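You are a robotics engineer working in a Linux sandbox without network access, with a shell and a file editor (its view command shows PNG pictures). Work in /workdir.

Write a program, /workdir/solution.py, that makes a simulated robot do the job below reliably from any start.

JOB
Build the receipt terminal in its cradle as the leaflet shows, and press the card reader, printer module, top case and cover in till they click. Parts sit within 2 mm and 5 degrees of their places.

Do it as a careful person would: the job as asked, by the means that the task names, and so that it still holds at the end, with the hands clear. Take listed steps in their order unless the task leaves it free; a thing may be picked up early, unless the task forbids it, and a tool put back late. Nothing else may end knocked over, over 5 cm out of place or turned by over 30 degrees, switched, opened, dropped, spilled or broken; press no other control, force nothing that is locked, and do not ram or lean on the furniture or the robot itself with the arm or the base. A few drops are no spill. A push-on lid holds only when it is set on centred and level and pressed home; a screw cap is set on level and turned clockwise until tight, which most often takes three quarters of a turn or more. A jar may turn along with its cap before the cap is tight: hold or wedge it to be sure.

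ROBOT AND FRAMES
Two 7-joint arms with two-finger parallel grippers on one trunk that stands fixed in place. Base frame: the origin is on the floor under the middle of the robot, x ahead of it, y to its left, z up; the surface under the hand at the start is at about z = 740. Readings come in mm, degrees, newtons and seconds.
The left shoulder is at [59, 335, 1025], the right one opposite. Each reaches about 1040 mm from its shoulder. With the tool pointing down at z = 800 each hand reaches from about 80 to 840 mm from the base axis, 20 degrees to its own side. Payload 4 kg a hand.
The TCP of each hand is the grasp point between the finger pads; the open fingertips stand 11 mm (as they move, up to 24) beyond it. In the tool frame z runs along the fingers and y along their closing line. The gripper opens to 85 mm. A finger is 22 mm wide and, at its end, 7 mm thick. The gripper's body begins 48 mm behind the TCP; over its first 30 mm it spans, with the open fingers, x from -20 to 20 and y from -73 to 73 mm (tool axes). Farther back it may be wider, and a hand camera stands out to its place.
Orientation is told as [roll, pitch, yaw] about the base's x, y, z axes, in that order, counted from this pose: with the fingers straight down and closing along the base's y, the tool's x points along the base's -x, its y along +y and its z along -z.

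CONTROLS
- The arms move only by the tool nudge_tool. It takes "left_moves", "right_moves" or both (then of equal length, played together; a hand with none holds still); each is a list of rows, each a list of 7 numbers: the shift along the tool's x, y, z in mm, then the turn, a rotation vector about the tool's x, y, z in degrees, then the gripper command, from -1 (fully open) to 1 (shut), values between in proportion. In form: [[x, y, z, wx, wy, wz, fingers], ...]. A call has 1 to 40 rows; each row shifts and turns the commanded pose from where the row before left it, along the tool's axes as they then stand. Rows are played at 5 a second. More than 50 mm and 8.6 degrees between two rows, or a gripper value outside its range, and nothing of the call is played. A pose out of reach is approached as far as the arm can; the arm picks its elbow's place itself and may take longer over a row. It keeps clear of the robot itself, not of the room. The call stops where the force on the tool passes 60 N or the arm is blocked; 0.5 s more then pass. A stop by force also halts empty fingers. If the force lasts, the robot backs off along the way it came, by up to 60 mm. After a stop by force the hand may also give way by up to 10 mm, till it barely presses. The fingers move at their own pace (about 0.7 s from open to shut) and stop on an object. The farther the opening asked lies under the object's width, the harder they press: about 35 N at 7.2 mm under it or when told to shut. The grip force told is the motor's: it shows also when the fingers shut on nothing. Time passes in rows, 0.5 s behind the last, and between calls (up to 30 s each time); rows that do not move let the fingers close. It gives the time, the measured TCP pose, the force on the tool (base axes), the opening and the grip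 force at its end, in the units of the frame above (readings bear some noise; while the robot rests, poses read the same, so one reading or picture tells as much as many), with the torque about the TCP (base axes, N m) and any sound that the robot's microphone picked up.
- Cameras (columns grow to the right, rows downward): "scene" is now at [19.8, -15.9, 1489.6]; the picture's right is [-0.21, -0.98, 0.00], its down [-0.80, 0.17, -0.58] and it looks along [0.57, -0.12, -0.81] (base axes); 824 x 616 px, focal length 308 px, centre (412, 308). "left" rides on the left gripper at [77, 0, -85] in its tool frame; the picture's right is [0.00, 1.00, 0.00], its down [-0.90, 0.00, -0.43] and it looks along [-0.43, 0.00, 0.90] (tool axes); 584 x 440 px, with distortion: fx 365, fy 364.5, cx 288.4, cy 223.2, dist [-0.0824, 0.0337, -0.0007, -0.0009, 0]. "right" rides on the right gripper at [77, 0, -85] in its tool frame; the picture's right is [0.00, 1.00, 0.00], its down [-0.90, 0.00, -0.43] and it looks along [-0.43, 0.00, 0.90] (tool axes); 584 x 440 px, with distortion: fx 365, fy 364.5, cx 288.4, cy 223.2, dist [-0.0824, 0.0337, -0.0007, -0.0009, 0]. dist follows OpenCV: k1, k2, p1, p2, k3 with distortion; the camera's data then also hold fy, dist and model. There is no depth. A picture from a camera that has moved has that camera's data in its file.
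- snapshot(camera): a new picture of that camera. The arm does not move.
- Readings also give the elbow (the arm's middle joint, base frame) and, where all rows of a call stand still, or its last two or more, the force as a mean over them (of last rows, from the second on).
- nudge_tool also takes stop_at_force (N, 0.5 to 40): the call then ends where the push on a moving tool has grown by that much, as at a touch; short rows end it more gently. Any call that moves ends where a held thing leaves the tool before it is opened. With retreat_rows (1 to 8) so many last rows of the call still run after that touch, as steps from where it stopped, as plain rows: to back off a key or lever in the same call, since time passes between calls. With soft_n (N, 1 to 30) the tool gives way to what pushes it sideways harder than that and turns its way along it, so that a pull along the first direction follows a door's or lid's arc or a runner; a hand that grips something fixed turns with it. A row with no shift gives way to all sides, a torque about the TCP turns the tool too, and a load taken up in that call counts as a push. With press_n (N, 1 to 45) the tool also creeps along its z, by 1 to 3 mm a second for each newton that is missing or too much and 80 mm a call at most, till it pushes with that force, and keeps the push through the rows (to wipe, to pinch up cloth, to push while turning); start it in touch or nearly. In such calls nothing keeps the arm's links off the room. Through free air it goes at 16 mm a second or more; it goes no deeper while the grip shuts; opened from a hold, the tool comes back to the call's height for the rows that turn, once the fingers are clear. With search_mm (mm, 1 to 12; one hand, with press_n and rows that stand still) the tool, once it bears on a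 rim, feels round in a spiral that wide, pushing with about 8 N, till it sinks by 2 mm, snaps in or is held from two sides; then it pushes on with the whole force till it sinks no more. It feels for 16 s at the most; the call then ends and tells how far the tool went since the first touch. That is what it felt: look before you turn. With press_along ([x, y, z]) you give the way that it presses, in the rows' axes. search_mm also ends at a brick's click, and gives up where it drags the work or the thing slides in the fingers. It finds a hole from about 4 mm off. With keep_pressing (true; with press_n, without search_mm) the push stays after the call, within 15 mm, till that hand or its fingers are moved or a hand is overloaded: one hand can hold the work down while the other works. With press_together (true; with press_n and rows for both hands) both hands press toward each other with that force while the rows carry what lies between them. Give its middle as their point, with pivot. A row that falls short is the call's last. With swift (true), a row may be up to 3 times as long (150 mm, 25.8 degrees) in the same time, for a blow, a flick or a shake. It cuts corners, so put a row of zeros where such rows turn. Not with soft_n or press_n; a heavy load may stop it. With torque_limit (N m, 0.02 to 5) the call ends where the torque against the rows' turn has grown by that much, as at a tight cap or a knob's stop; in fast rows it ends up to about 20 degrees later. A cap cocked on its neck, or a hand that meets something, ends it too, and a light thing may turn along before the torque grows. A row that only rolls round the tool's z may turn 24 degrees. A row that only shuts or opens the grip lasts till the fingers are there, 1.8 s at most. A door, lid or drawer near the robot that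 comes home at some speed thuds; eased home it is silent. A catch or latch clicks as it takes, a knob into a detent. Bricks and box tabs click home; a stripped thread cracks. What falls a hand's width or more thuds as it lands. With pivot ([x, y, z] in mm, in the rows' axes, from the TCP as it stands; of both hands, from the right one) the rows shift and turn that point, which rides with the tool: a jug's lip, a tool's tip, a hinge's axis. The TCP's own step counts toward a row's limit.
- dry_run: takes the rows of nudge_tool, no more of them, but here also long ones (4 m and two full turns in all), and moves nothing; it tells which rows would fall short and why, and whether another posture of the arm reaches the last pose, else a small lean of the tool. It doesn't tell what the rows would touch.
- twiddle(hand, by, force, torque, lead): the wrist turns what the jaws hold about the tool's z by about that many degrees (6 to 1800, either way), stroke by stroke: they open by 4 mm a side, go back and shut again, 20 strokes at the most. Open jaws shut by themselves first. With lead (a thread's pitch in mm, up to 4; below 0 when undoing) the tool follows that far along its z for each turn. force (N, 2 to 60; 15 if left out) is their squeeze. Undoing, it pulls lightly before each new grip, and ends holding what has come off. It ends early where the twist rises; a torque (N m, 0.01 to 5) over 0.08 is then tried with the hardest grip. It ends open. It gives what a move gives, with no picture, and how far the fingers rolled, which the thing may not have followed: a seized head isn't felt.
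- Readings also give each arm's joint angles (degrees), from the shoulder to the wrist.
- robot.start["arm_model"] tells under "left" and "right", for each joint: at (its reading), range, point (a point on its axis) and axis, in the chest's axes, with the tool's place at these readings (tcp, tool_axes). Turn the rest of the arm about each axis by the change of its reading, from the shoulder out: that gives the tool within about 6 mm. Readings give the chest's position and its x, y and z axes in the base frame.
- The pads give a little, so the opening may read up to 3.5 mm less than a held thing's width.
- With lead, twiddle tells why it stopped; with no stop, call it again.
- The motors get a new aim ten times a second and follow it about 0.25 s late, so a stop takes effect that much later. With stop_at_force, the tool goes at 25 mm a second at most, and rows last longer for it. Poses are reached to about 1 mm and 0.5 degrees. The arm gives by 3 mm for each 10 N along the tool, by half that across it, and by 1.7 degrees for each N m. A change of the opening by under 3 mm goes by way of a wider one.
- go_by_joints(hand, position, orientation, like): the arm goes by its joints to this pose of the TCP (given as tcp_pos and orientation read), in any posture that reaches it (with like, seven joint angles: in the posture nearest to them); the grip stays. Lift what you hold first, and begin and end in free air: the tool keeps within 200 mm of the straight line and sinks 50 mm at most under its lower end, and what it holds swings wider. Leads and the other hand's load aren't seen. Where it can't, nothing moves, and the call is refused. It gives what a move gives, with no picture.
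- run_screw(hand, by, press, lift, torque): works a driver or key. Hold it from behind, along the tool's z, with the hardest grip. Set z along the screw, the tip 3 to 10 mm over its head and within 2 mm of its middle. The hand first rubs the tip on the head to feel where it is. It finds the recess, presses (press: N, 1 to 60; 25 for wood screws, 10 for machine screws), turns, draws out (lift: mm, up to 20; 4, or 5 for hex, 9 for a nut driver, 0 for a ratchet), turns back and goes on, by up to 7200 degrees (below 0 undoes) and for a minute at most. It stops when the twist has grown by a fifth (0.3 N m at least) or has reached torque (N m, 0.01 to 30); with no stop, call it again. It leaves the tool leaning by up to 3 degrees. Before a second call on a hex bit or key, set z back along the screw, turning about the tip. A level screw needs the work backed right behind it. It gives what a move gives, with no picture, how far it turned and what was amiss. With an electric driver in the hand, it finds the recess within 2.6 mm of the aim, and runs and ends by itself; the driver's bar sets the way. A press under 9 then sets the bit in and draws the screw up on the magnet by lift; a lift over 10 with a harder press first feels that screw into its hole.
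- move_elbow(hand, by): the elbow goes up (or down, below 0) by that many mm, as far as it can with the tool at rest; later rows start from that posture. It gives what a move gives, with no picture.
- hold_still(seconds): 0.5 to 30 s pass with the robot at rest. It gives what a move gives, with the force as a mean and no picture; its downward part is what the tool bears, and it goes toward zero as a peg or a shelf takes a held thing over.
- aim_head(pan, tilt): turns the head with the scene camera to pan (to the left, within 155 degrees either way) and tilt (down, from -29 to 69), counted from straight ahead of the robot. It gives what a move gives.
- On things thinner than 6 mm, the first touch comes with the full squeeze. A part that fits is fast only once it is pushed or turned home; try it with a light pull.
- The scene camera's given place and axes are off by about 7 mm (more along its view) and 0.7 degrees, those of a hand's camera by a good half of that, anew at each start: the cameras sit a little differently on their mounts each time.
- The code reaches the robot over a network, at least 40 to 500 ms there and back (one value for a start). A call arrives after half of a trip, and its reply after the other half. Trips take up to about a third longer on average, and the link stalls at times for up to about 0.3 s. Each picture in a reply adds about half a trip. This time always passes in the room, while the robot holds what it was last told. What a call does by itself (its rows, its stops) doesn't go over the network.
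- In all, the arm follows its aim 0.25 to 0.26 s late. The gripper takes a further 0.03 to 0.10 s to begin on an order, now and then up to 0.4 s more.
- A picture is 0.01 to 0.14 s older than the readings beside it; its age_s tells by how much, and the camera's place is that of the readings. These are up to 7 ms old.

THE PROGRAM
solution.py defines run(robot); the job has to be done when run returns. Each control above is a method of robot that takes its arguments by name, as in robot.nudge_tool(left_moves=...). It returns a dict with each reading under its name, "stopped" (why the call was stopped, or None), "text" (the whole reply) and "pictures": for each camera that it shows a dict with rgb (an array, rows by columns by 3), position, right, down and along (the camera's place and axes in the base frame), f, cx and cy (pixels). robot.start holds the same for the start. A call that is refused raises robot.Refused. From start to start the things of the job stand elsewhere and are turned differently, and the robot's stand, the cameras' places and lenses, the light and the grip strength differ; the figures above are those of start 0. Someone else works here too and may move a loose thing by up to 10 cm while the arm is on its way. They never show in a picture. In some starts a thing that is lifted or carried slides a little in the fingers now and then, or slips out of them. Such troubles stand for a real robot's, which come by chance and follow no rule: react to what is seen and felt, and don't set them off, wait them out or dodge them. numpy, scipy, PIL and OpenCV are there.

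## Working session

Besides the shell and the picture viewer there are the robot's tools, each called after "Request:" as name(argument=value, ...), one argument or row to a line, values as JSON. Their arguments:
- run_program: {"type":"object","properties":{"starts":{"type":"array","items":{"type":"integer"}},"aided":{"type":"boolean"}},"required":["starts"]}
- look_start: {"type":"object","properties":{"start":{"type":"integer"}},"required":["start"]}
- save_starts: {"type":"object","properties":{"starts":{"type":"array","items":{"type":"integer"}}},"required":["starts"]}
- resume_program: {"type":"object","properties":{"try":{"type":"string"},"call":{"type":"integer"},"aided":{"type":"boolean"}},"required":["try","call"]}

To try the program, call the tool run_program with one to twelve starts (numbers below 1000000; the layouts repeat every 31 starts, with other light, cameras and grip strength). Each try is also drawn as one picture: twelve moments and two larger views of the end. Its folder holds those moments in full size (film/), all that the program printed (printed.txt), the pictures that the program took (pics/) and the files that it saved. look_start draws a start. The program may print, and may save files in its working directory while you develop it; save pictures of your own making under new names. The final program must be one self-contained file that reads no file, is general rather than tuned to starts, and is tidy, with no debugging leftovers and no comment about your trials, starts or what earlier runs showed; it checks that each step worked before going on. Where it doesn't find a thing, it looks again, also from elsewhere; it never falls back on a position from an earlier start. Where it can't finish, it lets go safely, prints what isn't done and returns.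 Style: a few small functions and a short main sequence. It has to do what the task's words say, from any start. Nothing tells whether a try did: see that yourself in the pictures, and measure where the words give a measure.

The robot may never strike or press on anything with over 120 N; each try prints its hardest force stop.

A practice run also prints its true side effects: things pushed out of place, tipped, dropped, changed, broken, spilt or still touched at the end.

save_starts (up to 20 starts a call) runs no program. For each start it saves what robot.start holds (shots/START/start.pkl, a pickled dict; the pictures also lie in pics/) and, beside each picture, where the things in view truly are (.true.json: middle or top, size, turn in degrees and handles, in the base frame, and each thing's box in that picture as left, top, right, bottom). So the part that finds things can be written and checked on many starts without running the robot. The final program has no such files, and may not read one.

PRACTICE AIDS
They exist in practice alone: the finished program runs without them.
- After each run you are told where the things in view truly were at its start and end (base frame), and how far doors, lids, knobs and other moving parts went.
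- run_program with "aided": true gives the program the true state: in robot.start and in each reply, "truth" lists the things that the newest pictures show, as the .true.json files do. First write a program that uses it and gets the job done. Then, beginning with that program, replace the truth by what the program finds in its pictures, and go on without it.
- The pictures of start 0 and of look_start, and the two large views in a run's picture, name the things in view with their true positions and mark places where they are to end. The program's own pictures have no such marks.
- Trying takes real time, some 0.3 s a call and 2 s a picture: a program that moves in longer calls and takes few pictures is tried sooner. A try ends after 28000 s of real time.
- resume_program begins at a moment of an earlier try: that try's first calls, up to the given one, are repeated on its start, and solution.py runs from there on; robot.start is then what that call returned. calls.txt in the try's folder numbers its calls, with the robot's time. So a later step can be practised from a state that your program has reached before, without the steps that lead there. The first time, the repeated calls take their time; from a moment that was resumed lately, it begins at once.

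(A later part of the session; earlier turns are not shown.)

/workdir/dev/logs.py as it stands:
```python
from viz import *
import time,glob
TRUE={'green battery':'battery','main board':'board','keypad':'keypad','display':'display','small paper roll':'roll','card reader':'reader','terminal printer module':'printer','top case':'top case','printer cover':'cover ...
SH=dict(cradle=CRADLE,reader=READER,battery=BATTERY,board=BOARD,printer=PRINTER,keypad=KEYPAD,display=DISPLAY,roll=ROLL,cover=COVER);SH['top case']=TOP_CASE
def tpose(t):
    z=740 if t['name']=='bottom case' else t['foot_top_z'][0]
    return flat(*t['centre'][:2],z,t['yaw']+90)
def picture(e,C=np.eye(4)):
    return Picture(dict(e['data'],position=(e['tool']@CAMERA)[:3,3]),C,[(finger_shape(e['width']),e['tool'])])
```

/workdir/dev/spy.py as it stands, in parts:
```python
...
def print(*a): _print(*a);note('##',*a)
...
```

View /workdir/v/a.png

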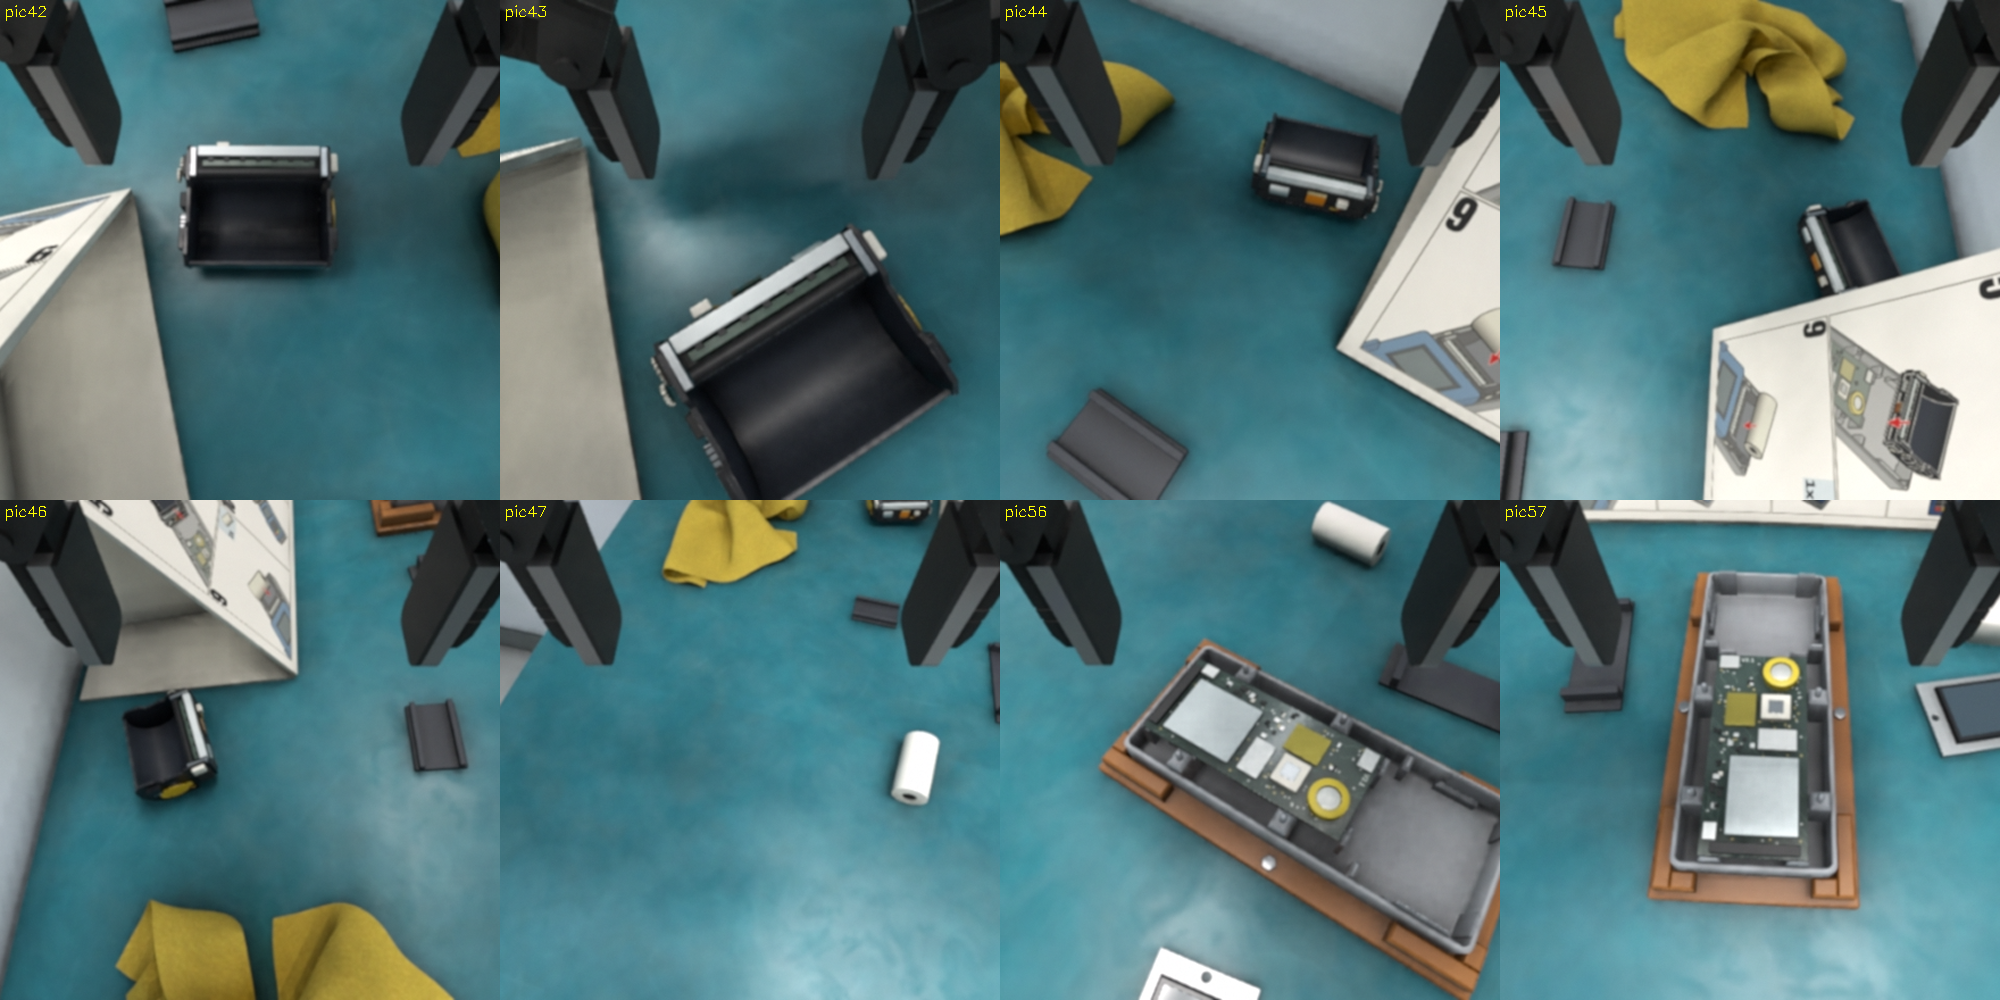

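```bash
cd /workdir; cat /tmp/f.py; python - <<'E'
import glob,re,numpy as np
for f in sorted(glob.glob('runs/0[12]*/trace.txt')):
    last={};dirty=set()
    for l in open(f):
        m=re.match(r'(spotted|close|askew) ([a-z ]+) \[([^\]]*)\] ([\d.]+)',l)
        if m and float(m[4])>.6:
            v=np.array(m[3].split(),float);n=m[2]
            if n in last and n not in dirty and np.hypot(*(v-last[n])[:2])>22: print(f[5:-10],n,last[n][[0,1,5]].round(),'->',v[[0,1,5]].round(),round(np.hypot(*(v-last[n])[:2])),round((v[5]-last[n][5]+90)%180-90))
            last[n]=v
        if l.startswith('## plan'): cur=[n for n in last if l.startswith('## plan '+n)]
        if 'stop_a=4' in l or 'slipped' in l or 'DROP' in l or 'left the tool' in l: dirty|=set(cur)
E
```

```text
import sys,os; os.environ['OMP_NUM_THREADS']='1';os.environ['OPENBLAS_NUM_THREADS']='1';sys.path.insert(0,'dev')
from logs import *
import json
from multiprocessing import Pool
def one(s):
    T={}
    for c in ['scene','left','right']:
        for t in json.load(open(f'shots/{s}/pics/000_{c}.true.json'))['things']:
            if t['name'] in TRUE: T[TRUE[t['name']]]=t
    class R: start=pickle.load(open(f'shots/{s}/start.pkl','rb'))
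    b=Bench(R);b.case=b.cradle=tpose(T['cradle']);N={id(v):k for k,v in SH.items()}
    for p in b.parts: p.where=tpose(T[N[id(p.shape)]])
    b.fixtures=[(BOARD_REST,b.parts[2].where)]
    out=[];t=time.time()
    for p in b.parts:
        o=''
        for k in range(3):
            try: P=choose_plan(b,p)
            except Stuck: o+='--';break
            o+=f"{P.hand.side[0]}{P.cost:.0f}a{P.grip.axis}c{P.grip.cost:.0f}/{np.linalg.norm(lean_of(P.tool)):.0f}"+('' if P.seats else '>')
            p.where=P.goal
            if P.seats: break
        if '>' in o or '-' in o or P.cost>16: out.append(N[id(p.shape)][:4]+':'+o)
        p.where=b.seats(p)[0]
    return f'{s:2} {b.cradle[:2,3]} {time.time()-t:.0f}s '+' '.join(out)
for r in Pool(2).imap(one,range(31)): print(r)Traceback (most recent call last):
  File "<stdin>", line 11, in <module>
NameError: name 'cur' is not defined. Did you mean: 'chr'?
```

```bash
cd /workdir && ls && ls dev && wc -l dev/p*.py && cat dev/p1_geometry.py dev/p2_vision.py
```

```text
dev
pics
runs
shots
solution.py
start0
v
askew_cases.pkl
ba.py
ba18.pkl
base.py
build.sh
cam.py
data18.py
drop.py
drop_roll.py
ed.py
edges18.py
fit18.py
intr18.py
joint18.pkl
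joint18.py
list.py
logs.py
mkresume.py
mont.py
old
p1_geometry.py
p2_vision.py
p3_motion.py
p4_find.py
p5_work.py
p6_handle.py
resume.py
show.py
showlog.py
sol.py
spy.py
sum.sh
t_aided.py
t_askew.py
t_detect.py
t_fine.py
t_survey.py
viz.py
x_lean.py
x_side.py
  243 dev/p1_geometry.py
  225 dev/p2_vision.py
  157 dev/p3_motion.py
  204 dev/p4_find.py
  326 dev/p5_work.py
  264 dev/p6_handle.py
 1419 total
"""Build the receipt terminal in its cradle.

Every part is known as a few convex solids. The hand cameras are calibrated on the cradle, the parts are
found by colour and measured by their edges, on the bench, in the fingers and in the case.
Units are mm, degrees and newtons. A pose is a 4 x 4 matrix. The axes of a part are those of the finished
terminal: x from the card slot to the printer, y to the left, z up from the part's underside.
"""
import functools
import itertools
from dataclasses import dataclass, field

import cv2
import numpy as np
from scipy.fft import irfft2, rfft2
from scipy.ndimage import gaussian_filter1d
from scipy.optimize import least_squares
from scipy.spatial import ConvexHull
from scipy.spatial.transform import Rotation

# ---------------------------------------------------------------- poses


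def pose(shift=(0, 0, 0), turn=(0, 0, 0)):
    """The pose with this shift and this rotation vector."""
    matrix = np.eye(4)
    matrix[:3, :3] = Rotation.from_rotvec(np.array(turn, float), degrees=True).as_matrix()
    matrix[:3, 3] = shift
    return matrix


def flat(x, y, z, yaw=0.0):
    return pose((x, y, z), (0, 0, yaw))


def raised(matrix, by):
    return flat(0, 0, by) @ matrix


def inv(matrix):
    return np.linalg.inv(matrix)


def apply(matrix, points):
    return np.asarray(points, float) @ matrix[:3, :3].T + matrix[:3, 3]


def turn_of(matrix):
    return Rotation.from_matrix(matrix[:3, :3]).as_rotvec(degrees=True)


def yaw_of(matrix):
    return np.degrees(np.arctan2(matrix[1, 0], matrix[0, 0]))


def tilt_of(matrix):
    return np.degrees(np.arccos(np.clip(matrix[2, 2], -1, 1)))


def wrap(angle):
    return (angle + 180) % 360 - 180


def gap(a, b):
    """Distance and angle between two poses."""
    return np.linalg.norm(a[:3, 3] - b[:3, 3]), np.linalg.norm(turn_of(inv(a) @ b))


def unit(vectors):
    return vectors / (np.linalg.norm(vectors, axis=-1, keepdims=True) + 1e-9)


# ---------------------------------------------------------------- shapes


def box(x, y, z, colour, bevel=0.0):
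    """A box between these bounds, as (corners, colour); a bevel rounds its edges."""
    corners = np.array(list(itertools.product(x, y, z)), float)
    if bevel:
        inward = np.sign(corners.mean(0) - corners) * bevel
        steps = [(0, 1, 1), (1, 0, 1), (1, 1, 0), (.3, .3, 1), (.3, 1, .3), (1, .3, .3)]
        corners = np.vstack([corners + inward * step for step in steps])
    return corners, colour


def prism(axis, span, outline, colour):
    """A convex outline drawn out along one of the axes; the outline gives the other two coordinates."""
    return np.vstack([np.insert(np.array(outline, float), axis, end, axis=1) for end in span]), colour


def rod(axis, span, middle, radius, colour, sides=12):
    angles = np.arange(sides) * 2 * np.pi / sides
    return prism(axis, span, np.add(middle, np.multiply(radius, np.c_[np.cos(angles), np.sin(angles)])), colour)


def mirrored(axis, *solids):
    """The solids and their mirror images along this axis."""
    flip = np.where(np.arange(3) == axis, -1, 1)
    return [*solids, *((corners * flip, colour) for corners, colour in solids)]


class Shape:
    """Convex solids, with their face planes, points sampled along their edges, and the usual height of their top."""

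    def __init__(self, *solids):
        self.solids, self.starts = solids, []
        planes, colours, samples = [], [], []
        for corners, colour in solids:
            hull = ConvexHull(corners)
            faces = np.unique(hull.equations.round(4) + 0.0, axis=0)
            self.starts.append(len(planes))
            planes.extend(faces)
            colours.append(colour)
            samples.extend(self.edge_samples(hull))
        self.planes, self.colours = np.array(planes), np.array(colours, float)
        self.points, self.tangents, self.left, self.right = np.transpose(samples, (1, 0, 2))
        self.corners = np.vstack([corners for corners, _ in solids])
        self.low, self.high = self.corners.min(0), self.corners.max(0)
        self.middle, self.size = (self.low + self.high) / 2, self.high - self.low
        above = np.stack(np.meshgrid(*np.linspace(self.low, self.high, 20).T[:2], 1000), -1).reshape(-1, 3)
        depth = self.cast(above, np.tile((0, 0, -1.0), (len(above), 1)))[0]
        self.top = 1000 - np.percentile(depth[depth < np.inf], 35)

    @staticmethod
    def edge_samples(hull, spacing=2.5):
        for face, (triangle, neighbours) in enumerate(zip(hull.simplices, hull.neighbors)):
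            for k, other in enumerate(neighbours):
                left, right = hull.equations[face, :3], hull.equations[other, :3]
                if other > face and left @ right < 0.9999:
                    a, b = hull.points[np.delete(triangle, k)]
                    count = int(np.linalg.norm(b - a) / spacing + 0.3)
                    for i in range(count):
                        yield a + (b - a) * (i + 0.75) / (count + 0.5), unit(b - a), left, right

    def cast(self, origins, directions):
        """Depth, solid and face normal where each ray first meets the shape (depth inf for a miss)."""
        slope = directions @ self.planes[:, :3].T
        slope[slope == 0] = 1e-9
        depth = -(origins @ self.planes[:, :3].T + self.planes[:, 3]) / slope
        entering = np.where(slope < 0, depth, -np.inf)
        enter = np.maximum.reduceat(entering, self.starts, axis=1)
        leave = np.minimum.reduceat(np.where(slope > 0, depth, np.inf), self.starts, axis=1)
        enter[(enter > leave) | (enter < 0)] = np.inf
        nearest = enter.min(1)
        face = (entering == nearest[:, None]).argmax(1)
        return nearest, enter.argmin(1), self.planes[face, :3]

    def lowest(self, where):
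        return apply(where, self.corners)[:, 2].min()

    def laid(self, turn):
        """The pose in which the shape, turned by this rotation vector, stands on the ground over the origin."""
        turned = pose(turn=turn) @ pose(-self.middle)
        return raised(turned, -self.lowest(turned))

    def clearance(self, points):
        """About how far the nearest of these points stays outside the shape."""
        return np.maximum.reduceat(points @ self.planes[:, :3].T + self.planes[:, 3], self.starts, axis=1).min()


TEAL, BROWN, GREY, LIGHT = (62, 132, 140), (160, 102, 60), (135, 137, 140), (170, 172, 175)
WHITE, STEEL, BLACK, GLASS = (235, 232, 222), (195, 196, 198), (38, 38, 42), (72, 86, 98)
RED, YELLOW, GREEN, BLUE = (215, 70, 60), (225, 195, 60), (60, 160, 85), (66, 106, 175)
ORANGE, OLIVE, LAMINATE, HOLE = (225, 145, 65), (140, 130, 50), (62, 78, 72), (50, 70, 72)

BENCH = Shape(box((-3000, 3000), (-3000, 3000), (-10, 0), TEAL))
LEAFLET = Shape(prism(1, (-210, 210), ((198, 0), (324, 266), (390, 0)), WHITE))
NEST = Shape(
    box((-120, 120), (-57.9, 57.9), (0, 7.8), BROWN),
    *mirrored(1, *mirrored(0, box((70, 115.8), (44.4, 54), (8, 18.5), BROWN),
                           box((106.5, 115.8), (31.5, 44.4), (8, 18.5), BROWN))))
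CASE = Shape(
    box((-103, 103), (-41, 41), (8, 11), GREY),
    *mirrored(0, box((102.5, 104.8), (-39, 39), (10, 30), LIGHT)),
    *(box((x - 1, x + 1), (-12, 12), (11, 16.5), GREY) for x in (-51.6, 19.7)),
    *mirrored(1, box((-102, 102), (40.4, 43), (10, 30), LIGHT),
              *(box((x - 5, x + 5), (24, 28.5), (11, 30), LIGHT) for x in (-68, -3)),
              *(box((x - 5, x + 5), (28.5, 40.2), (11, 34.7), LIGHT) for x in (-68, -3)),
              *(rod(2, (34.7, 42), (x, 34), 1.6, LIGHT, 6) for x in (-68, -3)),
              box((-99.3, -95.8), (23, 28), (11, 30), LIGHT), box((-43, 13), (19.7, 22), (11, 16.5), GREY),
              box((27.8, 30.4), (17, 28), (11, 34), LIGHT), box((38.5, 42), (30, 39.5), (11, 30), LIGHT)))
CRADLE = Shape(*NEST.solids, *CASE.solids)
BOARD_REST = Shape(box((-25, 25), (-18, 18), (-14, 0), BLACK))
READER = Shape(
    box((-8, 13), (-20, 20), (0.4, 9.5), GREY),
    box((-7.7, 13), (-20, 20), (9.5, 9.7), STEEL),
    box((13, 14), (-20, 20), (0.4, 9.5), BLACK),
    box((-14, 14), (-20, 20), (0, 0.4), BLACK),
    box((-14, -8), (-20, 20), (0.4, 9.7), ORANGE),
    box((-14.1, -14), (-17, 17), (4.3, 5.8), BLACK))
BATTERY = Shape(
    box((-34, 34), (-19, 19), (0, 18), GREEN, bevel=4),
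    box((-22.1, 22.1), (-12.1, 12.1), (18, 18.2), WHITE),
    box((-16, -6.5), (-8.7, 8.7), (18.2, 18.3), GREY))
BOARD = Shape(
    box((-63, 63), (-28, 28), (0, 3), LAMINATE),
    box((-51.8, -8), (-22.8, 14.8), (3, 6), STEEL),
    box((-2.5, 10), (-22, 0), (3, 5), STEEL),
    box((16.4, 32.5), (-18, -1), (3, 7), WHITE),
    box((12.5, 34), (2.5, 20), (3, 5), OLIVE),
    box((-55.5, -46.5), (19.5, 26.5), (3, 6), STEEL),
    box((53, 62), (14.5, 26.5), (3, 5), STEEL),
    box((-62, -56), (-24, 23), (3, 6), BLACK),
    rod(2, (3, 6.4), (49.5, -12), 11, YELLOW),
    rod(2, (6.4, 6.5), (49.5, -12), 6, STEEL))
PRINTER = Shape(
    box((-26, -7.7), (-31, 31), (11, 26.8), BLACK),
    box((26.5, 28.8), (-31, 31), (16, 26.8), BLACK),
    prism(1, (-31, 31), ((-11, 11), (-7, 11), (3, 3.5), (14, 3.5), (14, 1), (-7, 1)), BLACK),
    prism(1, (-31, 31), ((14, 1), (14, 3.5), (26.5, 16), (28.8, 16), (23.5, 5.5)), BLACK),
    box((-25.7, -20.8), (-28, 28), (26.8, 31.3), STEEL),
    *mirrored(1, box((-25, -11.5), (28.7, 31), (29.5, 31.5), GREY),
              box((-24.5, -14.5), (33, 35.5), (12, 23), BLACK), box((12, 22), (33, 35.5), (18, 26.5), BLACK),
              prism(1, (31, 33), ((-26.5, 11), (-26.5, 28.5), (-24, 31.5), (-9.5, 31.5), (-6.5, 28), (-9, 11)), BLACK),
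              prism(1, (31, 33), ((-12, 11), (-9, 28), (29.4, 28), (29.4, 16), (24, 5), (15, 0), (-9, 0)), BLACK),
              prism(1, (31, 33), ((10, 28), (12.5, 31.5), (24.5, 31.5), (28.5, 28)), BLACK)),
    box((-22, -13.5), (33, 36), (25, 31), WHITE),
    rod(1, (33, 34.2), (6, 13.3), (11, 7.3), YELLOW),
    rod(1, (-37, -35.5), (-20, 18), 4.8, WHITE),
    rod(1, (-36, -33), (-13, 25.7), 3.6, WHITE),
    box((-29.5, -26), (-20.5, -14), (19.5, 25), WHITE),
    box((-26.8, -26), (-7.5, 3.3), (15, 24), BROWN),
    box((-27.5, -26), (14, 25), (16.5, 24), STEEL))
KEYPAD = Shape(
    box((-30, 30), (-38, 38), (0, 4.2), WHITE),
    *mirrored(1, rod(2, (4.2, 4.3), (0, 34), 2.4, HOLE, 6)),
    box((-15, 25.7), (-26.6, 26.6), (4.2, 13), BLACK),
    *(box((-25.7, -16.3), (y - 8.2, y + 8.2), (4.2, 13), colour)
      for y, colour in ((18.4, RED), (0, YELLOW), (-18.4, GREEN))))
DISPLAY = Shape(
    box((-28, 28), (-38, 38), (0, 5.1), STEEL),
    *mirrored(1, rod(2, (5.1, 5.2), (0, 34), 2.4, HOLE, 6)),
    box((-21.6, 21.6), (-26.8, 26.8), (5.1, 9.5), BLACK),
    box((-18.5, 18.5), (-23.9, 23.9), (9.5, 10), GLASS))
TOP_CASE = Shape(
    *mirrored(0, box((62, 69.5), (-43, 43), (0, 16.2), BLUE, bevel=2.5)),
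    *(box(x, (-30, 30), (14, 16.2), BLUE) for x in ((-65, -59.9), (-4.7, 10), (55.4, 65))),
    *mirrored(1, box((-69.5, 69.5), (36, 43), (0, 16.2), BLUE, bevel=2.5), box((-65, 65), (28, 39), (14, 16.2), BLUE),
              prism(1, (35, 39), ((-55, 16), (-37, 31.2), (4, 31.2), (6, 16)), BLUE)))
ROLL = Shape(rod(1, (-28.5, 28.5), (0, 15), 15, WHITE, 32), rod(1, (-28.6, 28.6), (0, 15), 5.5, BLACK))
COVER = Shape(
    box((-35.5, 35.5), (-43, 43), (0, 24.6), WHITE, bevel=3),
    box((-27.2, -24.2), (-30, 30), (24.6, 24.7), BLACK),
    box((-6, 6), (-16, 16), (24.6, 35), WHITE, bevel=1.5))


def tip_reach(width):
    """How far the fingertips stand beyond the tool point at this opening."""
    return np.interp(width, (0, 10, 25.5, 40.6, 55, 70.7, 85), (23.9, 24.1, 23.9, 22.3, 19.8, 16.0, 10.5))


@functools.cache
def finger_shape(width):
    """The fingers and their links in the tool's axes, drawn a little stout."""
    y, z = width / 2, tip_reach(width)
    return Shape(*mirrored(1, box((-12.5, 12.5), (y - 0.7, y + 9), (z - 40, z + 1), BLACK),
                           prism(0, (-8, 8), np.add((y, z), ((7, 0), (14, -10), (16, -42), (7, -42))), BLACK),
                           box((-15, 15), (y + 1, y + 22), (z - 80, z - 40), BLACK),
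                           box((-15, 15), (y + 15, y + 52), (z - 90, z - 48), BLACK)))


# ---------------------------------------------------------------- seeing


class Picture:
    """A camera picture; correction is the camera's true pose in the axes of the reported one."""

    def __init__(self, data, correction=np.eye(4), fingers=()):
        self.rgb = cv2.GaussianBlur(data["rgb"].astype(np.float32), (0, 0), 0.7)
        self.reported = np.eye(4)
        self.reported[:3, :3] = Rotation.from_matrix(np.c_[data["right"], data["down"], data["along"]]).as_matrix()
        self.reported[:3, 3] = data["position"]
        self.pose = self.reported @ correction
        self.lens = np.array([[data["f"], 0, data["cx"]], [0, data.get("fy", data["f"]), data["cy"]], [0, 0, 1.0]])
        self.dist = np.array(data.get("dist", np.zeros(5)), float)
        self.fingers = list(fingers)

    def project(self, points):
        local = apply(inv(self.pose), points)
        x, y = np.moveaxis(np.clip(local[..., :2] / np.maximum(local[..., 2:], 1), -2, 2), -1, 0)
        k1, k2, p1, p2, k3 = self.dist
        r2 = x * x + y * y
        radial = 1 + r2 * (k1 + r2 * (k2 + r2 * k3))
        bent = np.stack([x * radial + 2 * p1 * x * y + p2 * (r2 + 2 * x * x),
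                         y * radial + 2 * p2 * x * y + p1 * (r2 + 2 * y * y)], -1)
        return bent * np.diag(self.lens)[:2] + self.lens[:2, 2]

    def rays(self, pixels):
        straight = cv2.undistortPoints(np.array(pixels, float).reshape(-1, 1, 2), self.lens, self.dist)[:, 0]
        return unit(np.c_[straight, np.ones(len(straight))] @ self.pose[:3, :3].T)

    def holds(self, pixels, margin=4):
        return np.all((pixels > margin) & (pixels < np.array(self.rgb.shape[1::-1]) - 1 - margin), axis=-1)

    def clear(self):
        """The share of each pixel that the fingers leave free."""
        grid = np.stack(np.meshgrid(*(np.arange(2, size, 4) for size in self.rgb.shape[1::-1])), -1)
        free = render(self.fingers, self.pose[:3, 3], self.rays(grid))[2].reshape(grid.shape[:2]) < 0
        return cv2.resize(cv2.erode(free.astype(np.float32), np.ones((3, 3))), self.rgb.shape[1::-1])

    def shows(self, pixels):
        """Which of a two-dimensional array of pixels lie in the picture, clear of the fingers."""
        return cv2.remap(self.clear, pixels.astype(np.float32), None, cv2.INTER_LINEAR) > 0.9

    def sample(self, pixels):
        """Colours at a two-dimensional array of pixels."""
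        return cv2.remap(self.rgb, pixels.astype(np.float32), None, cv2.INTER_LINEAR, borderMode=cv2.BORDER_REPLICATE)


def render(scene, origins, directions):
    """Colour, depth and index of the thing that each ray meets; scene is a list of (shape, pose)."""
    colour, depth = np.zeros((len(directions), 3)), np.full(len(directions), np.inf)
    index = np.full(len(directions), -1)
    for k, (shape, where) in enumerate(scene):
        starts = np.broadcast_to(apply(inv(where), origins), directions.shape)
        local = directions @ where[:3, :3]
        radius = np.linalg.norm(shape.high - shape.middle)
        near = np.flatnonzero(np.linalg.norm(np.cross(shape.middle - starts, local), axis=1) < radius)
        hit, solid, normal = shape.cast(starts[near], local[near])
        first = hit < depth[near]
        shade = 0.6 + 0.4 * normal[first] @ where[2, :3]
        near = near[first]
        colour[near], depth[near], index[near] = shape.colours[solid[first]] * shade[:, None], hit[first], k
    return colour, depth, index


def from_above(scene, x, y):
    """The scene's colours and heights on the grid of these coordinates."""
    origins = np.stack(np.meshgrid(x, y, 2000, indexing="ij"), -1).reshape(-1, 3)
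    colour, depth, _ = render(scene, origins, np.tile((0, 0, -1.0), (len(origins), 1)))
    return colour.reshape(len(x), len(y), 3), 2000 - depth.reshape(len(x), len(y))


@dataclass
class Edges:
    """The visible edge points of a shape, and how strongly the picture steps near each."""
    points: np.ndarray
    pixels: np.ndarray
    normals: np.ndarray
    strength: np.ndarray

    @property
    def offsets(self):
        """The offsets along the normals, in pixels, for which the strength is given."""
        return (np.arange(self.strength.shape[1]) - self.strength.shape[1] // 2) / 2

    def nearest_peak(self, around, within):
        """For each point the offset of the best step near the given one, and its strength."""
        window = np.exp(-0.5 * ((self.offsets - around[:, None]) / within) ** 2)
        peaks = (self.strength >= np.roll(self.strength, 1, 1)) & (self.strength > np.roll(self.strength, -1, 1))
        peaks[:, [0, -1]] = False
        merit = self.strength * window * peaks
        best, rows = merit.argmax(1).clip(1, len(self.offsets) - 2), np.arange(len(around))
        before, at, after = (self.strength[rows, best + k] for k in (-1, 0, 1))
        between = np.clip(0.5 * (before - after) / np.minimum(before - 2 * at + after, -1e-6), -0.5, 0.5)
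        return self.offsets[best] + between * (self.offsets[1] - self.offsets[0]), at * (merit.max(1) > 0.02)

    def matches(self):
        """The points, the pixels where the picture shows them, and the normals weighted by trust."""
        found, strength = self.nearest_peak(np.zeros(len(self.points)), 1.3)
        return self.points, self.pixels + found[:, None] * self.normals, self.normals * strength[:, None]


def find_edges(picture, shape, where, scene, reach):
    """Compare the picture with the edges that the shape would show there, up to reach pixels to each side."""
    eye = picture.pose[:3, 3]
    sight = apply(inv(where), eye) - shape.points
    left, right = np.sum(sight * shape.left, 1) > 0, np.sum(sight * shape.right, 1) > 0
    sharp = np.sum(shape.left * shape.right, 1) < 0.6
    pixels = picture.project(apply(where, shape.points))
    in_shadow = (np.abs(shape.points[:, 2]) <= 0.5) & (tilt_of(where) < 45)
    keep = ((left != right) | (left & sharp)) & picture.holds(pixels) & ~in_shadow
    if not keep.any():
        return None
    points, pixels = shape.points[keep], pixels[keep]
    along = unit(picture.project(apply(where, points + shape.tangents[keep])) - pixels)
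    normals = along[:, ::-1] * (-1, 1)
    everything = [(shape, where), *scene, *picture.fingers]
    probes = np.vstack([pixels, pixels + 1.2 * normals, pixels - 1.2 * normals])
    colour, depth, index = (np.stack(np.split(a, 3)) for a in render(everything, eye, picture.rays(probes)))
    step = colour[1] - colour[2]
    keep = ((depth[0] > np.linalg.norm(apply(where, points) - eye, axis=1) - 0.6) & (np.linalg.norm(step, axis=1) > 25)
            & np.all(index <= len(scene), axis=0))
    if keep.sum() < 8:
        return None
    points, pixels, along, normals, step = (a[keep] for a in (points, pixels, along, normals, step))
    offsets = np.arange(-reach - 2, reach + 2.1, 0.5)
    across = pixels[:, None] + offsets[:, None] * normals[:, None]
    profile = sum(picture.sample(across + k * along[:, None]) for k in (-2, -1, 0, 1, 2)) / 5
    slope = np.gradient(profile, 0.5, axis=1)
    agreeing = np.maximum(np.einsum("nsc,nc->ns", slope, unit(step)), 0)
    strength = 0.8 * agreeing + 0.2 * np.linalg.norm(slope, axis=2)
    return Edges(points, pixels, normals, strength / (strength + 12))


def moved(shape, where, change):
    """The pose after a shift and turn (six numbers) in the shape's own axes, about its middle."""
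    return where @ pose(shape.middle + change[:3], change[3:]) @ pose(-shape.middle)


def best_change(edges, jacobian, blur):
    """The change, in units of its spread, that lays the most edge points on steps of the picture."""
    random = np.random.default_rng(0)
    every = 1 + len(jacobian) // 400
    count, jacobian = jacobian.shape[1], jacobian[::every]
    elite, scatter = np.zeros((1, count)), 1.0
    for size in (3000, 1000, 600, 400):
        strength = gaussian_filter1d(edges.strength[::every], 2 * max(blur * scatter, 0.5), axis=1, mode="nearest")
        strength[:, [0, -1]] = 0
        trials = elite[np.arange(size) % len(elite)] + scatter * random.standard_normal((size, count))
        trials[:len(elite)] = elite
        index = np.rint((trials @ jacobian.T - edges.offsets[0]) * 2).astype(int).clip(0, len(edges.offsets) - 1)
        score = strength[np.arange(len(jacobian)), index].mean(1) - 0.002 * np.sum(trials ** 2, 1)
        elite, scatter = trials[np.argsort(-score)[:12]], scatter * 0.35
    return elite[0]


def fit(pictures, shape, where, scene, spread):
    """Fit the shape's pose to the pictures' edges; spread tells how far off each of its six numbers may be.

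    Returns the pose and the share of its edges that the pictures bear out.
    """
    spread = np.multiply(spread, (1.0, 1, 1, 1, shape is not ROLL, 1))
    basis = np.diag(spread)[np.flatnonzero(spread)]
    total, support = np.zeros(len(basis)), 0.0
    scale = pictures[0].lens[0, 0] / np.linalg.norm(apply(where, shape.middle) - pictures[0].pose[:3, 3])
    swing = scale * (max(spread[:3]) + np.radians(max(spread[3:])) * np.linalg.norm(shape.high - shape.middle) / 2)
    for reach in (int(min(5 + 3 * swing, 70)), 4, 4):
        here, *nudged = (moved(shape, where, (total + k) @ basis) for k in (0, *np.eye(len(basis)) / 100))
        seen = [(picture, edges) for picture in pictures if (edges := find_edges(picture, shape, here, scene, reach))]
        if not seen:
            return where, 0.0
        jacobian = np.hstack([[100 * np.sum((picture.project(apply(near, edges.points)) - edges.pixels) * edges.normals, 1)
                               for near in nudged] for picture, edges in seen]).T
        edges = Edges(*map(np.concatenate, zip(*(vars(edges).values() for _, edges in seen))))
        change = best_change(edges, jacobian, swing / 5) if reach > 4 else np.zeros(len(basis))
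        for within in (2.0, 1.3, 1.0, 1.0):
            found, strength = edges.nearest_peak(jacobian @ change, within)
            miss = found - jacobian @ change
            weighted = jacobian.T * strength / (1 + (miss / (0.6 * within)) ** 2)
            change += np.linalg.solve(weighted @ jacobian + np.eye(len(basis)), weighted @ miss - total - change)
        total += change
        support = np.mean((strength > 0.25) & (np.abs(miss) < 1.2))
    return moved(shape, where, total @ basis), support


def calibrate(pictures, cradle):
    """The camera's correction and the cradle's pose that explain these pictures best, and the miss in pixels."""
    scene = [(BENCH, cradle)]
    seen = [fit([picture], CRADLE, cradle, scene, (4, 4, 7, 0.3, 0.3, 1.5))[0] for picture in pictures]
    numbers = np.zeros(9)

    def unpack(numbers):
        return pose(numbers[:3], numbers[3:6]), cradle @ flat(*numbers[6:8], 0, numbers[8])

    def misses(numbers, matches):
        correction, where = unpack(numbers)
        for picture in pictures:
            picture.pose = picture.reported @ correction
        return np.concatenate([np.sum((picture.project(apply(where, points)) - pixels) * normals, 1)
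                               for picture, (points, pixels, normals) in zip(pictures, matches)])

    for scale in (3.0, 0.3, 0.3):
        matches = [find_edges(picture, CRADLE, where, scene, 4).matches() for picture, where in zip(pictures, seen)]
        numbers = least_squares(misses, numbers, args=(matches,), loss="cauchy", f_scale=scale, max_nfev=15).x
        miss = np.median(np.abs(misses(numbers, matches)))
        seen = [unpack(numbers)[1]] * len(pictures)
    return *unpack(numbers), miss
```

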